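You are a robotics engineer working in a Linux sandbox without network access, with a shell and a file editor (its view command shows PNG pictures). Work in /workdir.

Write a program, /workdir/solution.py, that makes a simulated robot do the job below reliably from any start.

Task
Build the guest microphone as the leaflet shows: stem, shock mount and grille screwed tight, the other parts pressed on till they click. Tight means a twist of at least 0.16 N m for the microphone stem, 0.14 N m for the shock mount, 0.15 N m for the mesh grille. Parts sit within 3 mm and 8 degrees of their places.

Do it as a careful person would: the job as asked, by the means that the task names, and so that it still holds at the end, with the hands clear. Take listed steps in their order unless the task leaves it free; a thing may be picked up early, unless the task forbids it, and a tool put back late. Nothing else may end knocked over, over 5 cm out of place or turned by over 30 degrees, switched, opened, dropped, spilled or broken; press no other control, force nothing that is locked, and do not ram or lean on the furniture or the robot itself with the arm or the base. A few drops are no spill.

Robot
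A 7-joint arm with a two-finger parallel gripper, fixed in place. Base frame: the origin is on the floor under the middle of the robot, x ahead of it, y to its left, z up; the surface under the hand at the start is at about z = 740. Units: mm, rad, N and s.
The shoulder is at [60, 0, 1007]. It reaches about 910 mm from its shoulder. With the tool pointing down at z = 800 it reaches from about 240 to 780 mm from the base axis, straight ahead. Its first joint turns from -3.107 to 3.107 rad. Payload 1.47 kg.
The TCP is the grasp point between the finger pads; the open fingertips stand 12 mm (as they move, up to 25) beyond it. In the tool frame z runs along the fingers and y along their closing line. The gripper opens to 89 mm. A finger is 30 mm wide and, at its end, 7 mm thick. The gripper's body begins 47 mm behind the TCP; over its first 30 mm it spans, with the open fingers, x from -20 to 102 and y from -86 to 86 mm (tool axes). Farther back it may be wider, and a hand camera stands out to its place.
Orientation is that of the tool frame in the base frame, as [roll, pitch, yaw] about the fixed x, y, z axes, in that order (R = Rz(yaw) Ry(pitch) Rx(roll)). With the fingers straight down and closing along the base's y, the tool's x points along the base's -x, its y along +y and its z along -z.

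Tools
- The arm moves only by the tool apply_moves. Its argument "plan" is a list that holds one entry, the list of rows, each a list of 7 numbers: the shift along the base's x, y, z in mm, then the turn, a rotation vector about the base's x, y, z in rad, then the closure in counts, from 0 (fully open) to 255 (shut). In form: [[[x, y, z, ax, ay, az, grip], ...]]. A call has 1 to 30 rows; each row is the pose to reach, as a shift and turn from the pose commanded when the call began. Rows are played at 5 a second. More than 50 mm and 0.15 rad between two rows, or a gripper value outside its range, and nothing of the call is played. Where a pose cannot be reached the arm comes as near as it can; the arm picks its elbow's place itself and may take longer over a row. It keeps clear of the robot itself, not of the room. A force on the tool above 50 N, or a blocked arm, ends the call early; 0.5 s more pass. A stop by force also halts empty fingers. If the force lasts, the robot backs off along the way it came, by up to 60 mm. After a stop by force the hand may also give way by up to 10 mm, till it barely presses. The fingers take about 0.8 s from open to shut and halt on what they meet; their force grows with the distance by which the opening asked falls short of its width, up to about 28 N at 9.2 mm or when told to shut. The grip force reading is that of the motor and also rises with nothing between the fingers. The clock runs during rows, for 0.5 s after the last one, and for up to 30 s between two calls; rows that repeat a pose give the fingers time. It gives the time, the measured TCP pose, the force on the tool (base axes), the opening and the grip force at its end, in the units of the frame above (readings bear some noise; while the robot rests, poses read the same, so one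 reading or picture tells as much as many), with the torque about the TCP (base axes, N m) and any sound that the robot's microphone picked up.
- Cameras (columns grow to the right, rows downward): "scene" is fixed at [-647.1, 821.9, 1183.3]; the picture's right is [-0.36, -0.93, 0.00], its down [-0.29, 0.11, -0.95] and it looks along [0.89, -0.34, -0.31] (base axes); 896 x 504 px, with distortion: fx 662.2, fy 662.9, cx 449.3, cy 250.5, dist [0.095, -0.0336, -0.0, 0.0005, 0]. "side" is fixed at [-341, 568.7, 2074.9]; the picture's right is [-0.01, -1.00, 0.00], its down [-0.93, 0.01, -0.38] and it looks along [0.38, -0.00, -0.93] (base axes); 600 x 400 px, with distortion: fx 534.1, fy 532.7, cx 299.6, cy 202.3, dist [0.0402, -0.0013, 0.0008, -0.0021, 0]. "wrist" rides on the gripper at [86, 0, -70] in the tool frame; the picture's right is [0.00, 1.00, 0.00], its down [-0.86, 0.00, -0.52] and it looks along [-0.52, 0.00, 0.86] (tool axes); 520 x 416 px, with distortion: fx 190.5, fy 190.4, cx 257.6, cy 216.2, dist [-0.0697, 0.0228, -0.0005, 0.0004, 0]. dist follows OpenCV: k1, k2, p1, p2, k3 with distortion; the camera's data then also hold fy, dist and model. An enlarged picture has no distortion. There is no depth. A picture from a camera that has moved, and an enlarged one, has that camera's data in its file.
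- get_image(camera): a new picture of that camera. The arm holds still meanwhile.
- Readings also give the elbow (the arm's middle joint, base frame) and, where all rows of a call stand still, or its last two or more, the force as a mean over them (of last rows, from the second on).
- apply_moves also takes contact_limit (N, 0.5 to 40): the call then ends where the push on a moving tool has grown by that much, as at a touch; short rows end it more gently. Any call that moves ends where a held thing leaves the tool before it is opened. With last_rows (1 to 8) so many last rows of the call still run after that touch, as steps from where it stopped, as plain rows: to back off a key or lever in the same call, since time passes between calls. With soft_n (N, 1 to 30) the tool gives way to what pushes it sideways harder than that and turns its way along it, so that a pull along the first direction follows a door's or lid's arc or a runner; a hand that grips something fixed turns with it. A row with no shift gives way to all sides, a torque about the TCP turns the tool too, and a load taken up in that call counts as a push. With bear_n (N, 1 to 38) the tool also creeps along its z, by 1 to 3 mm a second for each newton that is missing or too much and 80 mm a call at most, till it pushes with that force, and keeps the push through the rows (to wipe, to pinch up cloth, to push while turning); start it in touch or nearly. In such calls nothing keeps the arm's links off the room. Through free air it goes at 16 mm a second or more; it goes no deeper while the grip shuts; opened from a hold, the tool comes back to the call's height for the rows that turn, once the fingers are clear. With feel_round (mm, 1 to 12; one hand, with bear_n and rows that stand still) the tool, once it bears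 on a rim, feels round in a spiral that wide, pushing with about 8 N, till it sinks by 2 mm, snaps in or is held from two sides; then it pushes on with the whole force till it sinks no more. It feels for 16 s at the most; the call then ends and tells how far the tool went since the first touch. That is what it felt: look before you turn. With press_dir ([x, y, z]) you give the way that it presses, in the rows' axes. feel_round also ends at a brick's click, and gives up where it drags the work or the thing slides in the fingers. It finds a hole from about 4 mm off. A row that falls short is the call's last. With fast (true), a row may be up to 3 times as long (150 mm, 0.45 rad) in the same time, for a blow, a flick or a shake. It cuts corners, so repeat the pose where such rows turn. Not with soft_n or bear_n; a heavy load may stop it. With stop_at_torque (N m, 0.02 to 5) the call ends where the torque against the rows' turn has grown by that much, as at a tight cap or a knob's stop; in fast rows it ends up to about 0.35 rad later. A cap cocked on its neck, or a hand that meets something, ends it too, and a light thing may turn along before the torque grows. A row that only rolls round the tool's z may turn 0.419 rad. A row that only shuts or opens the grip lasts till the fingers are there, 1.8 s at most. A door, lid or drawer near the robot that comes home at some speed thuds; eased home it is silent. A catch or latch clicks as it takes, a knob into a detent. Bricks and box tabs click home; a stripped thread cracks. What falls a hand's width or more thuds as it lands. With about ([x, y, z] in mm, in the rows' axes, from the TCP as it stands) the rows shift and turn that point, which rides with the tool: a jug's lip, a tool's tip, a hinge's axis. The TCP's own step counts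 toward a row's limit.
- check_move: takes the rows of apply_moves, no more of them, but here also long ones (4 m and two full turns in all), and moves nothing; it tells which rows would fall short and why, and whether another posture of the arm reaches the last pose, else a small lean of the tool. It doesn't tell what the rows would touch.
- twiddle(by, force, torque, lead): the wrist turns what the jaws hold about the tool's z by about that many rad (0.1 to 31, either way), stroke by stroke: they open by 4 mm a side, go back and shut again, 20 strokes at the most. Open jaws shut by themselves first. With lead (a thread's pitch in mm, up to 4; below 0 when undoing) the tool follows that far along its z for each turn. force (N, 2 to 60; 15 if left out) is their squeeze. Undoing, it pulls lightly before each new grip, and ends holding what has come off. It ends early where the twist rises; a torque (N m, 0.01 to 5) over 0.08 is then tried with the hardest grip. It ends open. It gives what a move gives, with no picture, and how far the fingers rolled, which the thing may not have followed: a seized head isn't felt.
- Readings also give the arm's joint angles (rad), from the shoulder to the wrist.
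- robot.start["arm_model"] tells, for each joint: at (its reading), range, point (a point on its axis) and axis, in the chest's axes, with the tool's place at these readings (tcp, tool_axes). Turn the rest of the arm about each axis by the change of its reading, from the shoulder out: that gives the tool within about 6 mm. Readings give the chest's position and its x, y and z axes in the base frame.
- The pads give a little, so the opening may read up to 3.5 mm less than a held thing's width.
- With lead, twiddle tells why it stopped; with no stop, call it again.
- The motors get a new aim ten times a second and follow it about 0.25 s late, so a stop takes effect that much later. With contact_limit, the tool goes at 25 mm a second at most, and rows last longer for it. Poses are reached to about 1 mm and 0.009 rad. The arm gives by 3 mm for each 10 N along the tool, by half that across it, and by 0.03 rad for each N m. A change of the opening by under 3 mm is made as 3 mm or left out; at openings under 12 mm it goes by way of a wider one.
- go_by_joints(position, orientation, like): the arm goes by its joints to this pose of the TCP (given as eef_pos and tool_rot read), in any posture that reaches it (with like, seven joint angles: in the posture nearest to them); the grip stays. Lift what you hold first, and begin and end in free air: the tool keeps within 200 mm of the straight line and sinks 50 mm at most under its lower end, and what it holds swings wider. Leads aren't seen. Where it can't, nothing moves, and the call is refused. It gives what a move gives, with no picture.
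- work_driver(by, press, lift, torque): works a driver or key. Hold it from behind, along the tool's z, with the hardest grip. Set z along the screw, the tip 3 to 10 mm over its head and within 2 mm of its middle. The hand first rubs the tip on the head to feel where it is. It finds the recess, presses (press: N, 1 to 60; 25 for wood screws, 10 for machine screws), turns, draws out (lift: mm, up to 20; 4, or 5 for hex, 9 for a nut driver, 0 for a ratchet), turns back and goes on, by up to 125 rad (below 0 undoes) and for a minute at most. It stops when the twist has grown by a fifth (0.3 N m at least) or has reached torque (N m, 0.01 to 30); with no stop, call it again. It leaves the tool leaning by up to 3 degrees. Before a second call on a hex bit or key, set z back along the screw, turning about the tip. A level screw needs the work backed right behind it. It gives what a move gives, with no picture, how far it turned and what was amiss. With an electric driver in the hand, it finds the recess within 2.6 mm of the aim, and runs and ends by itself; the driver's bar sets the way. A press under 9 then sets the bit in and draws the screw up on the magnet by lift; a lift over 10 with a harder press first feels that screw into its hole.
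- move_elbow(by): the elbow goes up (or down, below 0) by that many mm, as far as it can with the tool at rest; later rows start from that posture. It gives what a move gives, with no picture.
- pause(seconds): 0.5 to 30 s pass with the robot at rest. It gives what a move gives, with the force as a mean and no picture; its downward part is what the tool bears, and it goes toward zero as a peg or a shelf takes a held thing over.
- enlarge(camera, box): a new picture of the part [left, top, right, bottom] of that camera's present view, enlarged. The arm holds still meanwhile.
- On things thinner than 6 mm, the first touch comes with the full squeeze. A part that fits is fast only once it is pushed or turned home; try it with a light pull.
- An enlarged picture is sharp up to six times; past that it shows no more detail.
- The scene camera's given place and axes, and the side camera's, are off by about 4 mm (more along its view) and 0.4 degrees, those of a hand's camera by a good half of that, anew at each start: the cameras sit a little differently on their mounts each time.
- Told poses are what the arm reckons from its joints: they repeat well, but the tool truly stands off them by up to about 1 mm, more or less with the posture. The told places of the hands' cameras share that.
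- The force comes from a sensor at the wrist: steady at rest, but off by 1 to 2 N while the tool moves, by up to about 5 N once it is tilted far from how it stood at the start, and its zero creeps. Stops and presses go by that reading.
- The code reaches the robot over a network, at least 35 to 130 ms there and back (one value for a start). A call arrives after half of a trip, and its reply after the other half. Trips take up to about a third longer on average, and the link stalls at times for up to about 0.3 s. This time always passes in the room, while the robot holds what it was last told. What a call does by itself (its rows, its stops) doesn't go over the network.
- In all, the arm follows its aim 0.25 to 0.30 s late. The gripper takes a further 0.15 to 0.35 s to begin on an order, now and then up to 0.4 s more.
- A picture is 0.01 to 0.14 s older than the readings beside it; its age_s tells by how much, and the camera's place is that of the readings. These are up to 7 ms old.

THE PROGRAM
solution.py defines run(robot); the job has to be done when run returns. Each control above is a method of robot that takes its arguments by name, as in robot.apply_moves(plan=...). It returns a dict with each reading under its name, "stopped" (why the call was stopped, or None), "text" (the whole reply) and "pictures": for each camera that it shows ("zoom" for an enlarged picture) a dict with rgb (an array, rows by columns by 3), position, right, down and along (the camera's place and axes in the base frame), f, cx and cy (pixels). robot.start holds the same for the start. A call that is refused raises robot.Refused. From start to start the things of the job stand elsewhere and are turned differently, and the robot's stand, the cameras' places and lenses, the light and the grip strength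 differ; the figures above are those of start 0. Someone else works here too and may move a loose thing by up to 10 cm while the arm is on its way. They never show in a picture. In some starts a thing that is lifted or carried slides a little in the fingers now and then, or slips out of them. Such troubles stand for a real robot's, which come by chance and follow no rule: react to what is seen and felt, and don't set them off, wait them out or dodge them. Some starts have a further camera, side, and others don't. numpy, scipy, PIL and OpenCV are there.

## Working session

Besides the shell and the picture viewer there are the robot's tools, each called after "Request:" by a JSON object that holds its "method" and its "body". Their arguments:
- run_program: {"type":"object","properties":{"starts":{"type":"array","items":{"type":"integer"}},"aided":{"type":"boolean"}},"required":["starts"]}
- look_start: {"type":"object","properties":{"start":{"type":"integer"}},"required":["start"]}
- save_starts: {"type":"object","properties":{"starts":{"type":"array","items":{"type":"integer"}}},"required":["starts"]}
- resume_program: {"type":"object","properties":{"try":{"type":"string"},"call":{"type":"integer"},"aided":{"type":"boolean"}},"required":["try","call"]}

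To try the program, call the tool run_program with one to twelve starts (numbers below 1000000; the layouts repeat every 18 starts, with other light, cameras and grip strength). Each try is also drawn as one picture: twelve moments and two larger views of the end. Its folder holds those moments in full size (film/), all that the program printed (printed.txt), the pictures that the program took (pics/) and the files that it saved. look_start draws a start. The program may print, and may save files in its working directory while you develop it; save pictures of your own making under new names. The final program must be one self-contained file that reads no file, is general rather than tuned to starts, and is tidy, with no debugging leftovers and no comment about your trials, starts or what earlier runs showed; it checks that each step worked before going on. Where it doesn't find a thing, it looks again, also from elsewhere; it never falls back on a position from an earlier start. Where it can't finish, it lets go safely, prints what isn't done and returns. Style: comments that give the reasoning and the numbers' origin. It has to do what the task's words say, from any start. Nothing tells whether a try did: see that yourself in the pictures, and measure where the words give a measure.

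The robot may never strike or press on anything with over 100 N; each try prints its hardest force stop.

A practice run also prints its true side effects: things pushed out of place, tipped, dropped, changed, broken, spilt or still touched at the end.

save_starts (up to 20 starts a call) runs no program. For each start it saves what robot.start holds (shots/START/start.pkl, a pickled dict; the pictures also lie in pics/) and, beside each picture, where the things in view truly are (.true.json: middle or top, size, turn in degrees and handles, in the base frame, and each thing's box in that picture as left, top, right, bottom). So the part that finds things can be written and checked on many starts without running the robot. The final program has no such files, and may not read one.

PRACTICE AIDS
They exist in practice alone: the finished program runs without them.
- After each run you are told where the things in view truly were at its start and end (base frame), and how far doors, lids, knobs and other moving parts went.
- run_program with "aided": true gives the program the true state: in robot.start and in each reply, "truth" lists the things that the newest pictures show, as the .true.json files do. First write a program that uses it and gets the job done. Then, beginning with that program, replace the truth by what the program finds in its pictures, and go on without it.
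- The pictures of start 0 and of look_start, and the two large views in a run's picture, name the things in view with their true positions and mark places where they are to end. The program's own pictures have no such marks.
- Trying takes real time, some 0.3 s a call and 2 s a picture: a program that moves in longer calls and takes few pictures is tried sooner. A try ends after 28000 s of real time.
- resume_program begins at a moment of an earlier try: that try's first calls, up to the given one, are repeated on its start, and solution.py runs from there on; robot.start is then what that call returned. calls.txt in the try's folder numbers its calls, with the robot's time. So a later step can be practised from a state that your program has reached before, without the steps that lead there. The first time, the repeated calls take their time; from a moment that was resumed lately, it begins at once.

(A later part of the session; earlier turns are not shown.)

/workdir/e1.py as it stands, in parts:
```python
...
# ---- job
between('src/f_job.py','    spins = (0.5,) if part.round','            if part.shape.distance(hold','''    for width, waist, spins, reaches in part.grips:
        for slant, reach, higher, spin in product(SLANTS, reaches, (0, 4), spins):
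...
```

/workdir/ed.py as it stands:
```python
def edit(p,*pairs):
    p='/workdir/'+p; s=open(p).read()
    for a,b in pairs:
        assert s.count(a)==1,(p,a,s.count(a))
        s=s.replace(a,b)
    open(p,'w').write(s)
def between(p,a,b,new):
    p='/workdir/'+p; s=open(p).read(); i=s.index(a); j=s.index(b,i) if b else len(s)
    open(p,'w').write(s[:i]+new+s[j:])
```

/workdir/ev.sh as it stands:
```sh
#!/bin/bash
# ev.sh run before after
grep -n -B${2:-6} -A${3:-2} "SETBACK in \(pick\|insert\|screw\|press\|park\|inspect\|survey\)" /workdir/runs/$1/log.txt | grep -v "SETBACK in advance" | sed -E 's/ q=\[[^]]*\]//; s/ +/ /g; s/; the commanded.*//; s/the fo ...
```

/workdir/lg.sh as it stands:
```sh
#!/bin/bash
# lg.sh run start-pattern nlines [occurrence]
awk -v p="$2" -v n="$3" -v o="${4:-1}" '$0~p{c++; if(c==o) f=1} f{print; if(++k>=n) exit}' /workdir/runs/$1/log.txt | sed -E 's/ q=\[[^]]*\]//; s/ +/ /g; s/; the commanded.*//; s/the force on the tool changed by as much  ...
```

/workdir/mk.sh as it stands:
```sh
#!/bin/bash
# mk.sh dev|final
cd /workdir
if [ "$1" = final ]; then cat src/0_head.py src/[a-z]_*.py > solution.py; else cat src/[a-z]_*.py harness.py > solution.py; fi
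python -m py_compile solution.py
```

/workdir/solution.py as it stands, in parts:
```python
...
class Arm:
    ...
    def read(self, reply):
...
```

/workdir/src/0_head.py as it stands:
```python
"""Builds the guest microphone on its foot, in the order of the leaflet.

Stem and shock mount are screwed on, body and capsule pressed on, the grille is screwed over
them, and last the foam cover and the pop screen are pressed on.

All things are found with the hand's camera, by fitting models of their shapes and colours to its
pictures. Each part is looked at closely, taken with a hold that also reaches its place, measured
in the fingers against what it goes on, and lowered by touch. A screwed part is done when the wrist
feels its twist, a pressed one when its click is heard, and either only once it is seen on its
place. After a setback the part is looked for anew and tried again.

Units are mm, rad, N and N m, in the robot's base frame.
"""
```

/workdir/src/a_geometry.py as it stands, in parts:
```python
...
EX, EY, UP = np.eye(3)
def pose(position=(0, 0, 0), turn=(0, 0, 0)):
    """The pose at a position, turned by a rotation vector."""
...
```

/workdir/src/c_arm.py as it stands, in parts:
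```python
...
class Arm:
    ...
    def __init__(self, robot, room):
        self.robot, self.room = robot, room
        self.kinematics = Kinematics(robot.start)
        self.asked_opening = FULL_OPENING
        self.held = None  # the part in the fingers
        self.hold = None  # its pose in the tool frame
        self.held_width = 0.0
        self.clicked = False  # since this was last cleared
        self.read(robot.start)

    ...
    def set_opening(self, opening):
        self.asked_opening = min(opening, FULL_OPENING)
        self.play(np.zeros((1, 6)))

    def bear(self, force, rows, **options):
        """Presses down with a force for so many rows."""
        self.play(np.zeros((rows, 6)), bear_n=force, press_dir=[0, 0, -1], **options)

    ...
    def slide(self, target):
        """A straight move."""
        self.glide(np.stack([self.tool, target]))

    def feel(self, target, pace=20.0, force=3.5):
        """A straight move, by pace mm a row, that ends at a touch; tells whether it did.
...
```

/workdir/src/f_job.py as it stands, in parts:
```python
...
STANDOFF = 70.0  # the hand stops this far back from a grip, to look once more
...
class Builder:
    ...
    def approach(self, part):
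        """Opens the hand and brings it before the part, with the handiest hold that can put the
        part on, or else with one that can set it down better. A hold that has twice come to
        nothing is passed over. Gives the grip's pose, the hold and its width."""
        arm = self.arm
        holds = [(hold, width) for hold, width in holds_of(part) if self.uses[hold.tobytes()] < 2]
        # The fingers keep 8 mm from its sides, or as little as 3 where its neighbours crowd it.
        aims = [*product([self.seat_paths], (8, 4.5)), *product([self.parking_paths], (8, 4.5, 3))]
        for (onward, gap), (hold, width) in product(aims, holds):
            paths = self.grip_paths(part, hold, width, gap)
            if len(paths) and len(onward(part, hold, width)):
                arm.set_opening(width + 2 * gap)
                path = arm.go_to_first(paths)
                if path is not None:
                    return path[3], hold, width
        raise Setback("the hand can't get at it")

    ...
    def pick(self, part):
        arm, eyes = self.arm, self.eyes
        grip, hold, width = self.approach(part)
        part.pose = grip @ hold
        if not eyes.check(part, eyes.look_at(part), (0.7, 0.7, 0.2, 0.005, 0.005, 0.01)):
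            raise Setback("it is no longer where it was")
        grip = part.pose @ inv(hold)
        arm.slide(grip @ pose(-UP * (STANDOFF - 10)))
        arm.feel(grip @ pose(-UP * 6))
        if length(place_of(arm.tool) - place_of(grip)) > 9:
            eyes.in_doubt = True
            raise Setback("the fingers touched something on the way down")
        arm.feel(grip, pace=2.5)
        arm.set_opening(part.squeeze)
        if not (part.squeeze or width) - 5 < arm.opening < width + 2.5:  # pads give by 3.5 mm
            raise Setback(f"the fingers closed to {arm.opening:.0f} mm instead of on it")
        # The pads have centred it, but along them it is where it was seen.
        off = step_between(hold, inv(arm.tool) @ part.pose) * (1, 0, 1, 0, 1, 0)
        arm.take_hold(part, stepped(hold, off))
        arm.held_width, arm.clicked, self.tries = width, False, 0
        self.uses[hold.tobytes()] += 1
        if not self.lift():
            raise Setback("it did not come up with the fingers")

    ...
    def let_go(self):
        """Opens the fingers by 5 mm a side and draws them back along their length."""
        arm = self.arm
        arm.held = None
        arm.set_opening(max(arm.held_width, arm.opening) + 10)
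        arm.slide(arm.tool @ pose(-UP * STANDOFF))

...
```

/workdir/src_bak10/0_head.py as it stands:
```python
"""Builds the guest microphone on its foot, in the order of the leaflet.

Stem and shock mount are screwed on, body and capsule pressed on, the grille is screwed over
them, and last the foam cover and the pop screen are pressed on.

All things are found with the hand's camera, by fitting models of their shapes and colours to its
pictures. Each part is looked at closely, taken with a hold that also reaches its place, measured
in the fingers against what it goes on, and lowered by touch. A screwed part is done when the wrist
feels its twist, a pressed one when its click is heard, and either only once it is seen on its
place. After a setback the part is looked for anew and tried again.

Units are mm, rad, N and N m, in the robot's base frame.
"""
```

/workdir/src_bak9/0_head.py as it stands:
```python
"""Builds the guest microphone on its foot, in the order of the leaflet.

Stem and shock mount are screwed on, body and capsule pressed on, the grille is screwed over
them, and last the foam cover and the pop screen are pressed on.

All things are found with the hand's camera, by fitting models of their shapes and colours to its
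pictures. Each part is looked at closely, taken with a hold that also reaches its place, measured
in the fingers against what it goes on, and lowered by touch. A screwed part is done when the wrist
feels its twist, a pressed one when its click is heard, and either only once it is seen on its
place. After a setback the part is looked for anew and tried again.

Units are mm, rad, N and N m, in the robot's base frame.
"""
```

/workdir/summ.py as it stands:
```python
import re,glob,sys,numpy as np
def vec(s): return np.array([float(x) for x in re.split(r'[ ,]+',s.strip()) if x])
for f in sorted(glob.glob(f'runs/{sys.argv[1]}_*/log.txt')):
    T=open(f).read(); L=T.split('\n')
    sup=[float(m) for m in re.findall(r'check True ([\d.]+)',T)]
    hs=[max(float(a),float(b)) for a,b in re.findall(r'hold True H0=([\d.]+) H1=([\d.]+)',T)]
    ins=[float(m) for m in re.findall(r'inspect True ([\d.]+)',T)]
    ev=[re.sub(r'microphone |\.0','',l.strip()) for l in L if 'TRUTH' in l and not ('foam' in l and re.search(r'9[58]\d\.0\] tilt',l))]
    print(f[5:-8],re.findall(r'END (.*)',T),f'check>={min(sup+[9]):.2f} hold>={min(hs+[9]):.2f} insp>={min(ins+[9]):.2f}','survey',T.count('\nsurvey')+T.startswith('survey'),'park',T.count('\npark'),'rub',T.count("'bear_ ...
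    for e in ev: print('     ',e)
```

```bash
cd /workdir && python summ.py 066 | cut -c1-220; grep -n "foam" runs/066_start136/log.txt | grep -v "spot\|^[0-9]*:  = " | sed -E 's/ +/ /g' | cut -c1-170 | head -70
```

```text
066_start133 ['calls=482 real=892 cpu=106'] check>=0.45 hold>=0.63 insp>=0.93 survey 2 park 0 rub 3 spiral 1 cramped 0 false 9 thud 0 slants ['78', '0', '65', '0', '0', '0', '0', '30']
      TRUTH capsule [320, 461, 757] -> [310, 450, 757] tilt 1 at #251
      TRUTH capsule [310, 450, 757] -> [276, 412, 757] tilt 0 at #252
066_start134 ['calls=416 real=741 cpu=72'] check>=0.43 hold>=0.58 insp>=1.03 survey 1 park 0 rub 1 spiral 0 cramped 0 false 8 thud 0 slants ['65', '0', '65', '0', '0', '0', '10']
066_start135 ['calls=489 real=859 cpu=128'] check>=0.35 hold>=0.49 insp>=0.92 survey 3 park 0 rub 1 spiral 1 cramped 0 false 13 thud 0 slants ['78', '30', '65', '90', '0', '0', '20']
066_start136 ['calls=667 real=1272 cpu=189'] check>=0.38 hold>=0.49 insp>=0.82 survey 5 park 2 rub 0 spiral 0 cramped 0 false 18 thud 0 slants ['90', '78', '0', '65', '0', '0', '0', '155', '65', '0', '10']
      TRUTH foam cover [279, 230, 775] -> [279, 230, 821] tilt 0 at #378
      TRUTH foam cover [279, 230, 820] -> [278, 253, 859] tilt 0 at #380
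      TRUTH foam cover [278, 253, 859] -> [331, 156, 866] tilt 1 at #383
      TRUTH foam cover [331, 156, 866] -> [226, 156, 867] tilt 0 at #386
      TRUTH foam cover [226, 156, 866] -> [51, 546, 1037] tilt 11 at #389
      TRUTH foam cover [51, 546, 1036] -> [172, 425, 1036] tilt 12 at #393
      TRUTH foam cover [172, 425, 1036] -> [180, 434, 1041] tilt 40 at #397
      TRUTH foam cover [180, 434, 1041] -> [292, 305, 1035] tilt 11 at #401
      TRUTH foam cover [292, 305, 1035] -> [346, 78, 862] tilt 1 at #405
      TRUTH foam cover [346, 78, 862] -> [286, 95, 861] tilt 1 at #408
      TRUTH foam cover [286, 95, 862] -> [428, 176, 862] tilt 1 at #411
      TRUTH foam cover [427, 176, 862] -> [222, 388, 1138] tilt 25 at #414
      TRUTH foam cover [222, 388, 1137] -> [220, 534, 1121] tilt 1 at #417
      TRUTH foam cover [220, 534, 1121] -> [380, 454, 1132] tilt 1 at #420
      TRUTH foam cover [380, 455, 1133] -> [51, 546, 1035] tilt 12 at #423
      TRUTH foam cover [51, 546, 1035] -> [172, 426, 1035] tilt 12 at #427
      TRUTH foam cover [172, 426, 1035] -> [179, 434, 1041] tilt 41 at #431
      TRUTH foam cover [179, 434, 1041] -> [291, 305, 1034] tilt 12 at #435
      TRUTH foam cover [291, 305, 1035] -> [337, 488, 942] tilt 26 at #439
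      TRUTH foam cover [337, 487, 941] -> [553, 467, 869] tilt 1 at #442
      TRUTH foam cover [553, 467, 869] -> [365, 611, 852] tilt 90 at #445
      TRUTH foam cover [365, 611, 852] -> [318, 561, 781] tilt 127 at #446
      TRUTH foam cover [318, 561, 781] -> [292, 601, 771] tilt 168 at #447
066_start137 ['calls=411 real=765 cpu=74'] check>=0.41 hold>=0.59 insp>=0.96 survey 1 park 0 rub 0 spiral 0 cramped 0 false 7 thud 0 slants ['65', '0', '65', '0', '0', '0', '0']
066_start138 ['calls=427 real=777 cpu=75'] check>=0.37 hold>=0.53 insp>=0.92 survey 1 park 0 rub 2 spiral 0 cramped 0 false 8 thud 0 slants ['78', '0', '65', '0', '0', '0', '20']
      TRUTH foam cover [292, 506, 996] -> [292, 507, 970] tilt 4 at #378
066_start139 ['calls=421 real=765 cpu=75'] check>=0.37 hold>=0.54 insp>=0.98 survey 1 park 0 rub 2 spiral 1 cramped 0 false 8 thud 0 slants ['65', '0', '78', '0', '0', '0', '20']
389:advance foam cover cpu=71
390:inspect foam cover cpu=71
394: inspect True 1.22 foam cover c=[278.7 229.6 774.5] tilt=0.5 err=[ 1.7 0.6 -0.5] true tilt=0
395:pick foam cover cpu=72
396:approach foam cover cpu=72
400: check True 0.47 pic 372 foam cover c=[278.4 229.8 774.5] tilt=0.5 err=[ 1.4 0.8 -0.5] true tilt=0
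409: TRUTH foam cover [279.0, 230.0, 775.0] -> [279.0, 230.0, 821.0] tilt 0 at #378
411:advance foam cover cpu=73
412:inspect foam cover cpu=73
413: TRUTH foam cover [279.0, 230.0, 820.0] -> [278.0, 253.0, 859.0] tilt 0 at #380
415: TRUTH foam cover [278.0, 253.0, 859.0] -> [331.0, 156.0, 866.0] tilt 1 at #383
417: TRUTH foam cover [331.0, 156.0, 866.0] -> [226.0, 156.0, 867.0] tilt 0 at #386
419: inspect False 0.21 foam cover c=[278.4 229.8 774.9] tilt=0.5 err=[ 52.4 73.8 -91.1] true tilt=0
421: TRUTH foam cover [226.0, 156.0, 866.0] -> [51.0, 546.0, 1037.0] tilt 11 at #389
423: TRUTH foam cover [51.0, 546.0, 1036.0] -> [172.0, 425.0, 1036.0] tilt 12 at #393
425: TRUTH foam cover [172.0, 425.0, 1036.0] -> [180.0, 434.0, 1041.0] tilt 40 at #397
427: TRUTH foam cover [180.0, 434.0, 1041.0] -> [292.0, 305.0, 1035.0] tilt 11 at #401
443:inspect foam cover cpu=105
444: TRUTH foam cover [292.0, 305.0, 1035.0] -> [346.0, 78.0, 862.0] tilt 1 at #405
446: TRUTH foam cover [346.0, 78.0, 862.0] -> [286.0, 95.0, 861.0] tilt 1 at #408
448: TRUTH foam cover [286.0, 95.0, 862.0] -> [428.0, 176.0, 862.0] tilt 1 at #411
450: inspect False 0.04 foam cover c=[337.5 168.3 773.2] tilt=93.9 err=[-90.5 -7.7 -88.8] true tilt=1
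451:inspect foam cover cpu=107
452: TRUTH foam cover [427.0, 176.0, 862.0] -> [222.0, 388.0, 1138.0] tilt 25 at #414
454: TRUTH foam cover [222.0, 388.0, 1137.0] -> [220.0, 534.0, 1121.0] tilt 1 at #417
456: TRUTH foam cover [220.0, 534.0, 1121.0] -> [380.0, 454.0, 1132.0] tilt 1 at #420
459: inspect False 0.21 foam cover c=[257.6 469.9 955.2] tilt=0.0 err=[-122.4 15.9 -177.9] true tilt=1
461: TRUTH foam cover [380.0, 455.0, 1133.0] -> [51.0, 546.0, 1035.0] tilt 12 at #423
463: TRUTH foam cover [51.0, 546.0, 1035.0] -> [172.0, 426.0, 1035.0] tilt 12 at #427
465: TRUTH foam cover [172.0, 426.0, 1035.0] -> [179.0, 434.0, 1041.0] tilt 41 at #431
467: TRUTH foam cover [179.0, 434.0, 1041.0] -> [291.0, 305.0, 1034.0] tilt 12 at #435
483:inspect foam cover cpu=136
484: TRUTH foam cover [291.0, 305.0, 1035.0] -> [337.0, 488.0, 942.0] tilt 26 at #439
486: TRUTH foam cover [337.0, 487.0, 941.0] -> [553.0, 467.0, 869.0] tilt 1 at #442
488: TRUTH foam cover [553.0, 467.0, 869.0] -> [365.0, 611.0, 852.0] tilt 90 at #445
490: TRUTH foam cover [365.0, 611.0, 852.0] -> [318.0, 561.0, 781.0] tilt 127 at #446
491: inspect False 0.33 foam cover c=[477.8 552.8 776. ] tilt=23.9 err=[159.8 -8.2 -5. ] true tilt=127
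493: TRUTH foam cover [318.0, 561.0, 781.0] -> [292.0, 601.0, 771.0] tilt 168 at #447
512:inspect foam cover cpu=153
517: inspect True 1.08 foam cover c=[294. 607.3 771.6] tilt=179.2 err=[1. 0.3 2.6] true tilt=180
518:pick foam cover cpu=155
519:approach foam cover cpu=155
523: check True 0.53 pic 476 foam cover c=[292.7 607.5 771.4] tilt=179.2 err=[-0.3 0.5 2.4] true tilt=180
530: hold True H0=0.85 H1=0.90 pic 483 moved [-3.3 0.03 1.84 0.04 -0.72 -0.02] foam cover c=[296.7 606.9 811.5] tilt=178.5 err=[ 2.7 -0.1 2.5] true tilt=179 tool err [-3.
531:park foam cover cpu=157
534: hold True H0=0.83 H1=0.83 pic 487 moved [ 0.16 0.16 0.1 0.07 -0.12 -0.03] foam cover c=[381.3 351.6 844.9] tilt=90.3 err=[ 0.3 -1.4 -3.1] true tilt=89 tool err [-3.4
540:advance foam cover cpu=157
541:inspect foam cover cpu=157
545: inspect True 1.17 foam cover c=[376.6 349.7 776.5] tilt=90.4 err=[ 0.6 -1.3 1.5] true tilt=90
546:pick foam cover cpu=159
547:approach foam cover cpu=159
551: check True 0.47 pic 505 foam cover c=[376.9 349.7 776.5] tilt=90.4 err=[ 0.9 -1.3 1.5] true tilt=90
558: hold True H0=0.68 H1=0.71 pic 512 moved [ 0.36 0.26 0.43 -0. 0.1 0. ] foam cover c=[376.1 349.3 816.1] tilt=90.3 err=[ 0.1 -1.7 1.1] true tilt=90 tool err [-2. -0.2 
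559:insert foam cover cpu=160
561: hold True H0=0.74 H1=0.77 pic 515 moved [-0. 0.23 0.03 0.01 0.14 -0.01] foam cover c=[ 264.6 480.3 1041.8] tilt=0.4 err=[ 1.6 -0.7 -1.2] true tilt=1 tool err [-1.8 0
567: hold True H0=0.79 H1=0.82 pic 519 moved [ 0.11 0.1 0.17 0. 0.21 -0.01] foam cover c=[ 261.4 470.9 1008.8] tilt=0.3 err=[ 1.4 -1.1 -1.2] true tilt=1 tool err [-1.8 -0
574: TRUTH foam cover [260.0, 471.0, 996.0] -> [266.0, 471.0, 987.0] tilt 18 at #524
578:press foam cover cpu=161
581: check False 0.13 pic 529 foam cover c=[261.8 470.9 955.1] tilt=0.0 err=[ -4.2 0.9 -30.9] true tilt=18
587:advance foam cover cpu=161
607:inspect foam cover cpu=175
612: inspect True 0.82 foam cover c=[266.7 469.7 985. ] tilt=16.8 err=[ 0.7 -0.3 -1. ] true tilt=18
613:inspect foam cover cpu=176
618: inspect True 0.82 foam cover c=[266.5 470.4 986.2] tilt=17.6 err=[0.5 0.4 0.2] true tilt=18
619:pick foam cover cpu=178
620:approach foam cover cpu=178
624: check True 0.64 pic 570 foam cover c=[267.4 470.5 986.2] tilt=17.7 err=[1.4 0.5 0.2] true tilt=18
631: hold True H0=0.48 H1=0.49 pic 577 moved [-3.02 -0.3 -2.7 0.02 -0.05 -0. ] foam cover c=[ 280.3 464.3 1027.5] tilt=17.5 err=[ 0.3 0.3 -1.5] true tilt=19 tool err [0.8
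632:insert foam cover cpu=178
634: hold True H0=0.53 H1=0.52 pic 580 moved [ 0.18 -0.8 0.19 0.08 -0.02 -0.02] foam cover c=[ 269.5 462.4 1041.9] tilt=0.2 err=[-0.5 0.4 -1.1] true tilt=7 tool err [-0. 
```

```bash
cd /workdir && W=220 ./lg.sh 066_start136 "^pick foam" 28; ls runs/066_start136/o | sed -n '/^037/p;/^038/p'
```

```text
pick foam cover cpu=72
approach foam cover cpu=72
 #369 t=600.6 n=1 [0 0 0 0 0 0 42.98] -> [197.6, 190.5, 895.0] w=73.6 F=[-0.1, -0.2, 0.1] Mz=0.0 
 #371 t=602.2 n=4 [81.53 39.71 -27.91 -0.01 0 -0.03 42.98] -> [279.7, 230.9, 866.1] w=73.2 F=[-0.2, 0.1, 0.0] Mz=0.0 
 approach slant=0 lean=0 hold=[0 0 51.23]
 check True 0.47 pic 372 foam cover c=[278.4 229.8 774.5] tilt=0.5 err=[1.4 0.8 -0.5] true tilt=0
 #373 t=603.7 n=3 [-0.97 -0.52 -9.01 0 0 0 42.98] -> [278.7, 229.9, 857.7] w=73.6 F=[-0.2, -0.3, 0.2] Mz=0.0 
 #374 t=606.5 n=3 [-0.21 0.11 -54.61 0 0 0 42.98] {'contact_limit': 3.5} -> [277.6, 230.1, 803.0] w=73.6 F=[-0.4, 0.1, 0.2] Mz=0.0 
 #375 t=607.7 n=3 [0.86 -0.13 -5.91 0 0 0 42.98] {'contact_limit': 3.5} -> [278.7, 229.4, 796.9] w=73.6 F=[-0.1, -0.1, 0.3] Mz=0.0 
 #376 t=609.8 n=1 [0 0 0 0 0 0 111.74] -> [278.7, 229.9, 798.4] w=44.0 F=[0.2, 0.0, 2.1] Mz=0.0 
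SETBACK in pick: the fingers closed to 44 mm instead of on it
SETBACK in advance: the fingers closed to 44 mm instead of on it
back_off cpu=73
 #377 t=611.0 n=1 [0 0 0 0 0 0 94.55] -> [278.6, 229.7, 797.3] w=56.4 F=[-0.2, -0.1, 0.2] Mz=-0.01 
 TRUTH foam cover [279.0, 230.0, 775.0] -> [279.0, 230.0, 821.0] tilt 0 at #378
 #378 t=613.5 n=3 [0.08 0.22 45 0 0 0 94.55] {'contact_limit': 10} -> [278.7, 230.1, 842.9] w=56.0 F=[-0.2, -0.1, -0.1] Mz=-0.01 
advance foam cover cpu=73
inspect foam cover cpu=73
 TRUTH foam cover [279.0, 230.0, 820.0] -> [278.0, 253.0, 859.0] tilt 0 at #380
 #380 t=615.0 n=3 [-0.43 22 38.71 0.01 0 0.02 94.55] -> [278.2, 252.8, 881.2] w=56.0 F=[-0.1, -0.4, -0.1] Mz=-0.01 
 TRUTH foam cover [278.0, 253.0, 859.0] -> [331.0, 156.0, 866.0] tilt 1 at #383
 #383 t=617.4 n=7 [52.48 -96.22 7.2 0 0 -0.52 94.55] -> [331.0, 155.7, 888.0] w=56.0 F=[-0.4, -0.2, -0.1] Mz=0.0 
 TRUTH foam cover [331.0, 156.0, 866.0] -> [226.0, 156.0, 867.0] tilt 0 at #386
 #386 t=620.7 n=11 [-104.88 0.72 0.68 0 0 1.05 94.55] -> [226.1, 156.6, 889.0] w=56.0 F=[-0.2, 0.2, 0.4] Mz=0.0 
 inspect False 0.21 foam cover c=[278.4 229.8 774.9] tilt=0.5 err=[52.4 73.8 -91.1] true tilt=0
survey cpu=75
 TRUTH foam cover [226.0, 156.0, 866.0] -> [51.0, 546.0, 1037.0] tilt 11 at #389
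 #389 t=625.9 n=13 [-177.92 385.71 171 0.2 -0.07 -0.81 94.55] -> [48.3, 542.4, 1059.5] w=56.0 F=[0.1, 0.2, 0.0] Mz=0.0 
0372_check.jpg
0372_survey.jpg
0381_inspect.jpg
0381_survey.jpg
0384_inspect.jpg
0384_survey.jpg
0387_inspect.jpg
0387_survey.jpg
```

```bash
cd /workdir && python - <<'E'
import re,glob,collections
import numpy as np
errs=[]; foam=[]
for f in sorted(glob.glob('runs/0[4-6]*/log.txt')):
    prev=None
    for l in open(f):
        m=re.search(r'#(\d+) t=([\d.]+) n=(\d+) \[(.*?)\] (.*?)-> .*? w=([\d.]+)',l)
        if not m: continue
        v=m[4].split()
        if len(v)<7: continue
        c=float(v[6]); ask=89*(1-c/255); w=float(m[6])
        if prev is not None and abs(prev[0]-c)>1 and c<254:
            errs.append((w-ask,ask,prev[1],f[5:-8],m[1],round(float(m[2])-prev[2],1)))
            if abs(c-111.74)<.1: foam.append(w)
        prev=(c,w,float(m[2]))
e=np.array([x[0] for x in errs]); print(len(e),np.percentile(e,[0,.1,1,10,50,90,99,99.9,100]).round(1))
print(sorted(foam)[:8],sorted(foam)[-8:],len(foam))
for x in sorted(errs,key=lambda x:-abs(x[0]))[:25]: print(np.round(x[:3],1),x[3:])
E
```

```text
2376 [-6.  -2.1 -1.7 -0.5 -0.1  0.4  0.9  1.5  9.5]
[44.0, 46.0, 48.3, 48.8, 49.6, 49.6, 49.6, 49.6] [51.2, 51.2, 51.2, 51.3, 51.3, 51.3, 51.7, 59.5] 83
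[ 9.5 50.  74.4] ('056_start87', '381', 2.4)
[-6.  50.  73.6] ('066_start136', '376', 2.1)
[-4. 50. 74.] ('041_start73', '363', 1.6)
[-2.1 42.  39.9] ('065_start132', '66', 0.8)
[-2. 42. 40.] ('040_start66', '95', 0.8)
[-2. 42. 40.] ('040_start68', '143', 0.8)
[-2. 42. 40.] ('055_start84', '67', 0.8)
[-2. 42. 40.] ('055_start86', '66', 0.8)
[-2. 42. 40.] ('056_start87', '96', 0.9)
[-2. 42. 40.] ('061_start100', '96', 0.8)
[-2. 42. 40.] ('061_start104', '66', 0.9)
[-2. 42. 40.] ('061_start98', '71', 0.9)
[-2. 42. 40.] ('061_start99', '68', 0.8)
[-2. 42. 40.] ('063_start117', '71', 0.8)
[-2. 42. 40.] ('066_start135', '65', 0.8)
[-2. 42. 40.] ('066_start138', '69', 0.7)
[-1.8 55.  53.2] ('040_start67', '398', 0.8)
[-1.7 42.  40.3] ('041_start79', '126', 0.8)
[-1.7 42.  40.3] ('055_start81', '69', 0.8)
[-1.7 42.  40.3] ('055_start85', '69', 0.9)
[-1.7 42.  40.3] ('060_start95', '92', 0.8)
[-1.7 42.  40.3] ('061_start101', '66', 0.8)
[-1.7 42.  40.3] ('061_start102', '66', 0.8)
[-1.7 42.  40.3] ('062_start109', '65', 0.9)
[-1.7 42.  40.3] ('062_start111', '64', 0.8)
```

```bash
cd /workdir && python - <<'E'
from ed import *
edit('src/c_arm.py',
("""        self.held_width = 0.0
        self.clicked""","""        self.held_width = 0.0  # of what they were shut on
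        self.clicked"""),
("""    def bear(self, force, rows, **options):""",
'''    def release(self, gap):
        """Opens the fingers by a gap on each side of what is in them, which may spring back."""
        width = max(self.held_width, self.opening)
        self.held, self.held_width = None, 0.0
        self.set_opening(width + 2 * gap)

    def bear(self, force, rows, **options):'''))
edit('src/f_job.py',
("""        arm.feel(grip, pace=2.5)
        arm.set_opening(part.squeeze)
""","""        arm.feel(grip, pace=2.5)
        arm.held_width = width
        arm.set_opening(part.squeeze)
"""),
("""        arm.held_width, arm.clicked, self.tries = width, False, 0
""","""        arm.clicked, self.tries = False, 0
"""),
("""        arm = self.arm
        arm.held = None
        arm.set_opening(max(arm.held_width, arm.opening) + 10)
        arm.slide(arm.tool @ pose(-UP * STANDOFF))
""","""        self.arm.release(5)
        self.arm.slide(self.arm.tool @ pose(-UP * STANDOFF))
"""),
("""            arm.held = None
            arm.set_opening(arm.opening + 12)
""","""            arm.release(6)
"""))
E
grep -n "held_width\|\.held = \|\.held," src/*.py; grep -n "SETBACK\|^back_off" runs/066_start136/log.txt; W=200 ./lg.sh 066_start136 "^press foam" 10
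```

```text
src/c_arm.py:129:        self.held = None  # the part in the fingers
src/c_arm.py:131:        self.held_width = 0.0  # of what they were shut on
src/c_arm.py:147:        self.held, self.hold = part, hold
src/c_arm.py:159:        if self.held and self.opening < self.held_width / 2:
src/c_arm.py:160:            self.held = None
src/c_arm.py:176:        width = max(self.held_width, self.opening)
src/c_arm.py:177:        self.held, self.held_width = None, 0.0
src/e_eyes.py:300:        arm, part, views = self.arm, self.arm.held, list(map(copy, views))
src/e_eyes.py:305:        flattening = arm.opening / arm.held_width if part.squeeze else 1
src/f_job.py:135:        arm.held_width = width
src/f_job.py:166:        path = arm.go_to_first(self.parking_paths(part, arm.hold, arm.held_width))
src/f_job.py:212:        path = arm.go_to_first(self.seat_paths(part, arm.hold, arm.held_width, 0))
src/f_job.py:316:            arm.held = None
src/f_job.py:323:        axis, arm.held_width = place_of(arm.tool) * (1, 1, 0), width
src/f_job.py:368:            arm.held = None
src/f_job.py:393:            if self.tries >= 2 or not len(self.seat_paths(part, arm.hold, arm.held_width, 0)):
405:SETBACK in pick: the fingers closed to 44 mm instead of on it
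406:SETBACK in advance: the fingers closed to 44 mm instead of on it
407:back_off  cpu=73
582:SETBACK in press: it is not to be seen on its place
583:SETBACK in advance: it is not to be seen on its place
584:back_off  cpu=161
655:SETBACK in press: it is not to be seen on its place
656:SETBACK in advance: it is not to be seen on its place
657:back_off  cpu=180
press foam cover cpu=161
 #526 t=858.5 n=1 [0 0 0 0 0 0 255.] -> [320.6, 428.8, 1042.9] w=0.0 F=[-0.5, -0.2, 0.0] Mz=-0.02 
 #528 t=862.6 n=16 [-58.76 42.08 35.86 -0.34 -1.09 0.55 255 ] -> [261.2, 470.8, 1079.6] w=0.0 F=[-0.3, -0.2, 0.5] Mz=0.0 
 check False 0.13 pic 529 foam cover c=[261.8 470.9 955.1] tilt=0.0 err=[-4.2 0.9 -30.9] true tilt=18
SETBACK in press: it is not to be seen on its place
SETBACK in advance: it is not to be seen on its place
back_off cpu=161
 #530 t=864.2 n=1 [0 0 0 0 0 0 220.62] -> [261.3, 470.7, 1079.3] w=12.0 F=[-0.2, 0.2, 0.1] Mz=-0.01 
 #531 t=866.7 n=3 [-0.18 0.03 45 0 0 0 220.62] {'contact_limit': 10} -> [261.2, 470.5, 1123.9] w=12.0 F=[-0.6, 0.1, 0.0] Mz=-0.01 
advance foam cover cpu=161
```

```bash
cd /workdir && ./mk.sh dev
```

```text
(no output)
```

Request:
{"method": "run_program", "body": {"starts": [136,140,141,142,143,144,145], "aided": true}}

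```text
start 136: the program ran to its end; ended at 804 s after 492 calls; force stops 0; side effects: none; picture: runs/067_start136/film.png
truly, at the start (base frame, mm): microphone stem middle [97.0, 563.0, 759.0], turned 114.0 degrees; shock mount middle [-9.0, 609.0, 768.0], turned -39.0 degrees; microphone body middle [392.0, 436.0, 767.0], turned -5.0 degrees; microphone capsule middle [123.0, 417.0, 757.0], turned 109.0 degrees; mesh grille middle [461.0, 264.0, 763.0], turned -180.0 degrees; foam cover middle [277.0, 229.0, 775.0], turned -56.0 degrees; pop screen middle [74.0, 668.0, 857.0], turned -45.0 degrees; green work board middle [209.0, 463.0, 751.0], turned -45.0 degrees
truly, at the end (base frame, mm): microphone stem middle [257.0, 471.0, 799.0], turned -44.0 degrees; shock mount middle [257.0, 471.0, 846.0], turned -67.0 degrees; microphone body middle [257.0, 471.0, 890.0], turned -28.0 degrees; microphone capsule middle [257.0, 471.0, 940.0], turned 96.0 degrees; mesh grille middle [257.0, 471.0, 945.0], turned -148.0 degrees; foam cover middle [257.0, 471.0, 954.0], turned -50.0 degrees; pop screen middle [204.0, 525.0, 876.0], turned -45.0 degrees; microphone foot middle [237.0, 491.0, 763.0], turned -46.0 degrees; green work board middle [209.0, 463.0, 751.0], turned -45.0 degrees; guest microphone leaflet middle [383.0, 700.0, 873.0], turned -37.0 degrees
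shock mount: it is no longer where it was
foam cover: the pads no longer feel it
The microphone is built.

start 140: the program ran to its end; ended at 665 s after 418 calls; force stops 0; side effects: none; picture: runs/067_start140/film.png
truly, at the start (base frame, mm): microphone stem middle [319.0, 285.0, 759.0], turned -150.0 degrees; shock mount middle [303.0, 425.0, 768.0], turned -60.0 degrees; microphone body middle [244.0, 167.0, 767.0], turned 175.0 degrees; microphone capsule middle [297.0, 190.0, 757.0], turned 68.0 degrees; mesh grille middle [470.0, -30.0, 769.0], turned -16.0 degrees; foam cover middle [332.0, -50.0, 775.0], turned 32.0 degrees; pop screen middle [425.0, 470.0, 857.0], turned -90.0 degrees; microphone foot middle [415.0, 230.0, 763.0], turned -90.0 degrees; green work board middle [375.0, 230.0, 751.0], turned -90.0 degrees
truly, at the end (base frame, mm): microphone stem middle [415.0, 203.0, 799.0], turned -57.0 degrees; shock mount middle [415.0, 203.0, 846.0], turned -80.0 degrees; microphone body middle [415.0, 203.0, 890.0], turned -176.0 degrees; microphone capsule middle [415.0, 203.0, 940.0], turned 47.0 degrees; mesh grille middle [415.0, 203.0, 945.0], turned 32.0 degrees; foam cover middle [415.0, 203.0, 954.0], turned 82.0 degrees; pop screen middle [415.0, 279.0, 876.0], turned -91.0 degrees; microphone foot middle [415.0, 231.0, 763.0], turned -90.0 degrees; green work board middle [375.0, 231.0, 751.0], turned -90.0 degrees; guest microphone leaflet middle [723.0, 176.0, 873.0], turned -98.0 degrees
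The microphone is built.

start 141: the program ran to its end; ended at 740 s after 462 calls; force stops 0; side effects: none; picture: runs/067_start141/film.png
truly, at the start (base frame, mm): microphone stem middle [218.0, 381.0, 759.0], turned -97.0 degrees; shock mount middle [61.0, 447.0, 768.0], turned -86.0 degrees; microphone body middle [374.0, 328.0, 767.0], turned 42.0 degrees; microphone capsule middle [424.0, 426.0, 757.0], turned 152.0 degrees; mesh grille middle [320.0, 171.0, 769.0], turned 143.0 degrees; foam cover middle [469.0, 380.0, 775.0], turned -129.0 degrees; pop screen middle [110.0, 633.0, 857.0], turned -45.0 degrees
truly, at the end (base frame, mm): microphone stem middle [292.0, 435.0, 799.0], turned 171.0 degrees; shock mount middle [292.0, 435.0, 846.0], turned -118.0 degrees; microphone body middle [292.0, 435.0, 890.0], turned 170.0 degrees; microphone capsule middle [292.0, 435.0, 940.0], turned 157.0 degrees; mesh grille middle [292.0, 435.0, 945.0], turned 179.0 degrees; foam cover middle [292.0, 435.0, 954.0], turned -129.0 degrees; pop screen middle [240.0, 490.0, 876.0], turned -47.0 degrees; microphone foot middle [273.0, 455.0, 763.0], turned -47.0 degrees; green work board middle [244.0, 428.0, 751.0], turned -45.0 degrees; guest microphone leaflet middle [535.0, 573.0, 873.0], turned -52.0 degrees
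microphone body: it slipped out of the fingers
The microphone is built.

start 142: the program ran to its end; ended at 656 s after 441 calls; force stops 0; side effects: none; picture: runs/067_start142/film.png
truly, at the start (base frame, mm): microphone stem middle [155.0, 540.0, 759.0], turned -116.0 degrees; shock mount middle [124.0, 456.0, 768.0], turned -22.0 degrees; microphone body middle [458.0, 405.0, 767.0], turned -115.0 degrees; microphone capsule middle [209.0, 440.0, 757.0], turned -24.0 degrees; mesh grille middle [450.0, 321.0, 769.0], turned -118.0 degrees; foam cover middle [537.0, 270.0, 772.0], turned 37.0 degrees; pop screen middle [145.0, 668.0, 857.0], turned -45.0 degrees
truly, at the end (base frame, mm): microphone stem middle [327.0, 470.0, 799.0], turned 174.0 degrees; shock mount middle [327.0, 470.0, 846.0], turned -52.0 degrees; microphone body middle [327.0, 470.0, 890.0], turned -31.0 degrees; microphone capsule middle [327.0, 470.0, 940.0], turned -48.0 degrees; mesh grille middle [327.0, 470.0, 945.0], turned -95.0 degrees; foam cover middle [327.0, 470.0, 954.0], turned 67.0 degrees; pop screen middle [274.0, 524.0, 876.0], turned -45.0 degrees; microphone foot middle [308.0, 490.0, 763.0], turned -46.0 degrees; green work board middle [279.0, 463.0, 751.0], turned -45.0 degrees; guest microphone leaflet middle [556.0, 622.0, 873.0], turned -36.0 degrees
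foam cover: it is not to be seen on its place
The microphone is built.

start 143: the program ran to its end; ended at 697 s after 449 calls; force stops 0; side effects: none; picture: runs/067_start143/film.png
truly, at the start (base frame, mm): microphone stem middle [70.0, 604.0, 759.0], turned -150.0 degrees; shock mount middle [221.0, 721.0, 766.0], turned -68.0 degrees; microphone body middle [176.0, 434.0, 767.0], turned 119.0 degrees; microphone capsule middle [404.0, 509.0, 757.0], turned 112.0 degrees; mesh grille middle [433.0, 392.0, 769.0], turned -39.0 degrees; foam cover middle [414.0, 203.0, 769.0], turned -58.0 degrees; pop screen middle [110.0, 704.0, 857.0], turned -45.0 degrees; green work board middle [244.0, 499.0, 751.0], turned -45.0 degrees; microphone foot middle [272.0, 527.0, 763.0], turned -45.0 degrees
truly, at the end (base frame, mm): microphone stem middle [292.0, 505.0, 799.0], turned -14.0 degrees; shock mount middle [292.0, 505.0, 846.0], turned -139.0 degrees; microphone body middle [292.0, 505.0, 890.0], turned -39.0 degrees; microphone capsule middle [292.0, 505.0, 940.0], turned 136.0 degrees; mesh grille middle [292.0, 505.0, 945.0], turned -14.0 degrees; foam cover middle [292.0, 505.0, 954.0], turned -43.0 degrees; pop screen middle [239.0, 559.0, 876.0], turned -46.0 degrees; microphone foot middle [272.0, 525.0, 763.0], turned -46.0 degrees; green work board middle [244.0, 498.0, 751.0], turned -45.0 degrees; guest microphone leaflet middle [534.0, 706.0, 873.0], turned -30.0 degrees
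The microphone is built.

start 144: the program ran to its end; ended at 745 s after 480 calls; force stops 0; side effects: none; picture: runs/067_start144/film.png
truly, at the start (base frame, mm): microphone stem middle [41.0, 680.0, 759.0], turned -1.0 degrees; shock mount middle [-55.0, 522.0, 765.0], turned -155.0 degrees; microphone body middle [64.0, 468.0, 767.0], turned 21.0 degrees; microphone capsule middle [233.0, 404.0, 757.0], turned -137.0 degrees; mesh grille middle [377.0, 409.0, 769.0], turned -71.0 degrees; foam cover middle [268.0, 308.0, 775.0], turned 138.0 degrees; pop screen middle [4.0, 739.0, 857.0], turned -45.0 degrees; purple t-shirt middle [618.0, 390.0, 784.0], its own corners (two of the hem, then the upper outer ends) [[546.0, 450.0, 743.0], [638.0, 395.0, 742.0], [470.0, 355.0, 752.0], [612.0, 480.0, 741.0]], the middle of its top edge [674.0, 289.0, 745.0], 12% lying open; microphone foot middle [166.0, 562.0, 763.0], turned -45.0 degrees; green work board middle [138.0, 534.0, 751.0], turned -45.0 degrees
truly, at the end (base frame, mm): microphone stem middle [188.0, 542.0, 799.0], turned 34.0 degrees; shock mount middle [188.0, 542.0, 846.0], turned 155.0 degrees; microphone body middle [188.0, 542.0, 890.0], turned -5.0 degrees; microphone capsule middle [188.0, 542.0, 940.0], turned -137.0 degrees; mesh grille middle [188.0, 542.0, 945.0], turned -37.0 degrees; foam cover middle [188.0, 542.0, 954.0], turned 155.0 degrees; pop screen middle [137.0, 599.0, 876.0], turned -48.0 degrees; microphone foot middle [169.0, 563.0, 763.0], turned -48.0 degrees; green work board middle [138.0, 534.0, 751.0], turned -45.0 degrees; guest microphone leaflet middle [358.0, 812.0, 873.0], turned -50.0 degrees
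microphone stem: it slipped out of the fingers
foam cover: it is not to be seen on its place
The microphone is built.

start 145: the program ran to its end; ended at 692 s after 436 calls; force stops 0; side effects: none; picture: runs/067_start145/film.png
truly, at the start (base frame, mm): microphone stem middle [95.0, 605.0, 759.0], turned -97.0 degrees; shock mount middle [216.0, 805.0, 762.0], turned -169.0 degrees; microphone body middle [225.0, 340.0, 767.0], turned -137.0 degrees; microphone capsule middle [293.0, 631.0, 757.0], turned -70.0 degrees; mesh grille middle [487.0, 320.0, 768.0], turned -61.0 degrees; foam cover middle [469.0, 476.0, 773.0], turned 163.0 degrees; pop screen middle [110.0, 704.0, 857.0], turned -45.0 degrees; microphone foot middle [272.0, 527.0, 763.0], turned -45.0 degrees; green work board middle [244.0, 499.0, 751.0], turned -45.0 degrees; guest microphone leaflet middle [535.0, 676.0, 873.0], turned -55.0 degrees
truly, at the end (base frame, mm): microphone stem middle [292.0, 506.0, 799.0], turned -16.0 degrees; shock mount middle [292.0, 506.0, 846.0], turned -132.0 degrees; microphone body middle [292.0, 506.0, 890.0], turned -143.0 degrees; microphone capsule middle [292.0, 506.0, 940.0], turned -84.0 degrees; mesh grille middle [292.0, 506.0, 945.0], turned -9.0 degrees; foam cover middle [292.0, 506.0, 954.0], turned 171.0 degrees; pop screen middle [238.0, 561.0, 876.0], turned -46.0 degrees; microphone foot middle [272.0, 526.0, 763.0], turned -46.0 degrees; green work board middle [244.0, 499.0, 751.0], turned -45.0 degrees; guest microphone leaflet middle [535.0, 676.0, 873.0], turned -55.0 degrees
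The microphone is built.
```

```bash
cd /workdir && python summ.py 067 | cut -c1-200; ./ev.sh 067_start141 5 6 | head -30; ./ev.sh 067_start144 5 6 | head -14
```

```text
067_start136 ['calls=492 real=924 cpu=114'] check>=0.34 hold>=0.47 insp>=0.85 survey 2 park 1 rub 1 spiral 1 cramped 0 false 10 thud 0 slants ['90', '78', '0', '0', '65', '0', '0', '0', '10']
      TRUTH shock mount [-9, 609, 768] -> [29, 558, 768] tilt 0 at #158
067_start140 ['calls=418 real=804 cpu=76'] check>=0.49 hold>=0.56 insp>=1.02 survey 1 park 0 rub 0 spiral 0 cramped 0 false 9 thud 0 slants ['78', '0', '65', '0', '0', '0', '0']
      TRUTH body [244, 165, 767] -> [243, 157, 767] tilt 82 at #50
067_start141 ['calls=462 real=890 cpu=82'] check>=0.00 hold>=0.49 insp>=1.04 survey 1 park 0 rub 2 spiral 1 cramped 0 false 8 thud 1 slants ['78', '0', '65', '78', '0', '0', '0', '0']
067_start142 ['calls=441 real=777 cpu=89'] check>=0.00 hold>=0.54 insp>=1.02 survey 1 park 0 rub 0 spiral 0 cramped 0 false 10 thud 0 slants ['65', '0', '90', '0', '0', '0', '10']
      TRUTH foam cover [323, 468, 980] -> [326, 469, 966] tilt 4 at #398
067_start143 ['calls=449 real=818 cpu=101'] check>=0.46 hold>=0.60 insp>=0.93 survey 2 park 0 rub 1 spiral 1 cramped 0 false 9 thud 0 slants ['65', '20', '65', '0', '0', '0', '20']
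067_start144 ['calls=480 real=909 cpu=88'] check>=0.36 hold>=0.53 insp>=0.95 survey 1 park 0 rub 2 spiral 2 cramped 0 false 9 thud 0 slants ['65', '65', '0', '65', '0', '0', '0', '30']
067_start145 ['calls=436 real=805 cpu=80'] check>=0.43 hold>=0.59 insp>=1.08 survey 1 park 0 rub 1 spiral 1 cramped 0 false 8 thud 0 slants ['65', '30', '65', '0', '0', '0', '20']
228- #214 t=358.3 n=4 [0 0 6 0 0 0 255.] {'cl': 6} -> [387.7, 348.4, 792.0] w=42.1 F=[0.0, 0.7, -1.9] Mz=0.03 
229- #215 t=360.3 n=2 [0 0 34.9 0 0 0 255 ] {'cl': 8} -> [387.1, 348.3, 827.7] w=42.1 F=[0.0, 0.8, -1.8] Mz=0.03 
230-insert body cpu=57
231- #217 t=361.9 n=1 [0] {'by': 80} -> [386.9, 348.2, 827.2] w=42.1 F=[0.0, 0.9, -1.9] Mz=0.03 
232- #218 t=364.2 n=30 [-72.79 84.76 155.94 1.78 0.3 1.53 255 ] -> [375.9, 352.1, 970.0] w=0.0 F=[0.7, 0.9, 0.5] Mz=0.0 thud stopped in row 9: the held thing left the tool
233:SETBACK in insert: it slipped out of the fingers
235-back_off cpu=58
236- #219 t=365.9 n=1 [0 0 0 0 0 0 100.28] -> [375.9, 352.0, 970.2] w=54.1 F=[0.3, 0.7, 0.6] Mz=0.02 
237- #220 t=368.3 n=3 [12.3 16.59 39.98 0 0 0 100.28] {'cl': 10} -> [388.2, 368.5, 1010.2] w=54.1 F=[0.1, 0.7, 0.2] Mz=0.04 
238-advance body cpu=58
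239-inspect body cpu=58
61- #50 t=112.5 n=1 [0 0 0 0 0 0 255.] -> [35.8, 680.7, 778.7] w=30.1 F=[-0.1, 0.3, 0.3] Mz=0.06 
62- #51 t=113.9 n=4 [0 0 6 0 0 0 255.] {'cl': 6} -> [35.7, 680.3, 783.3] w=30.1 F=[0.2, 1.0, -1.6] Mz=0.07 
63- #52 t=115.9 n=2 [0.1 0.4 35.4 0 0 0 255 ] {'cl': 8} -> [36.6, 681.0, 819.5] w=30.1 F=[0.3, 0.8, -1.6] Mz=0.04 
64-insert stem cpu=52
65- #54 t=117.6 n=25 [128.03 -91.61 48.57 1.55 0.24 1.7 255 ] -> [36.3, 680.4, 879.0] w=0.0 F=[0.1, 0.4, -0.1] Mz=0.01 stopped in row 4: the held thing left the tool
66:SETBACK in insert: it slipped out of the fingers
68-back_off cpu=53
69- #55 t=119.2 n=1 [0 0 0 0 0 0 134.66] -> [36.1, 680.5, 879.1] w=41.9 F=[0.1, 0.7, -0.1] Mz=0.04 
70- #56 t=121.6 n=3 [23.43 -0.83 38.41 0 0 0 134.66] {'cl': 10} -> [59.9, 679.5, 917.6] w=41.9 F=[0.5, 1.0, -0.1] Mz=0.07 
71-advance stem cpu=53
72-inspect stem cpu=53
--
434- inserted over_seat=2.0
435-press foam cover cpu=77
```

```bash
cd /workdir && cp -r src src_bak11 && ./mk.sh final && wc -l solution.py && awk 'length>100' solution.py | wc -l; python -m pyflakes solution.py 2>&1 | head; python - <<'E'
import ast,re,collections
src=open('/workdir/solution.py').read()
tree=ast.parse(src)
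names=collections.Counter(re.findall(r'[A-Za-z_]\w*',src))
defs=set()
for n in ast.walk(tree):
    if isinstance(n,(ast.FunctionDef,ast.ClassDef)): defs.add(n.name)
    if isinstance(n,ast.Name) and isinstance(n.ctx,ast.Store): defs.add(n.id)
    if isinstance(n,ast.Attribute) and isinstance(n.ctx,ast.Store): defs.add(n.attr)
    if isinstance(n,ast.alias): defs.add(n.asname or n.name)
print([d for d in defs if names[d]<2])
print([l for l in src.split('\n') if re.search(r'open\(|truth|pickle|trial[s ].*#|#.*\b(start \d|runs?|tried|practice)\b',l)])
E
sed -n 1,30p solution.py
```

```text
1896 solution.py
0
python3.13: No module named pyflakes
[]
['    # Edges that run towards the eye crowd together in the picture: thin them out to match.']
"""Builds the guest microphone on its foot, in the order of the leaflet.

Stem and shock mount are screwed on, body and capsule pressed on, the grille is screwed over
them, and last the foam cover and the pop screen are pressed on.

All things are found with the hand's camera, by fitting models of their shapes and colours to its
pictures. Each part is looked at closely, taken with a hold that also reaches its place, measured
in the fingers against what it goes on, and lowered by touch. A screwed part is done when the wrist
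feels its twist, a pressed one when its click is heard, and either only once it is seen on its
place. After a setback the part is looked for anew and tried again.

Units are mm, rad, N and N m, in the robot's base frame.
"""

from collections import Counter, namedtuple
from contextlib import suppress
from copy import copy
from dataclasses import dataclass
from functools import cached_property
from itertools import product

import cv2
import numpy as np
from numpy.linalg import inv
from scipy.spatial.transform import Rotation


class Setback(Exception):
    """A step did not work out; the caller may look again and retry."""
```

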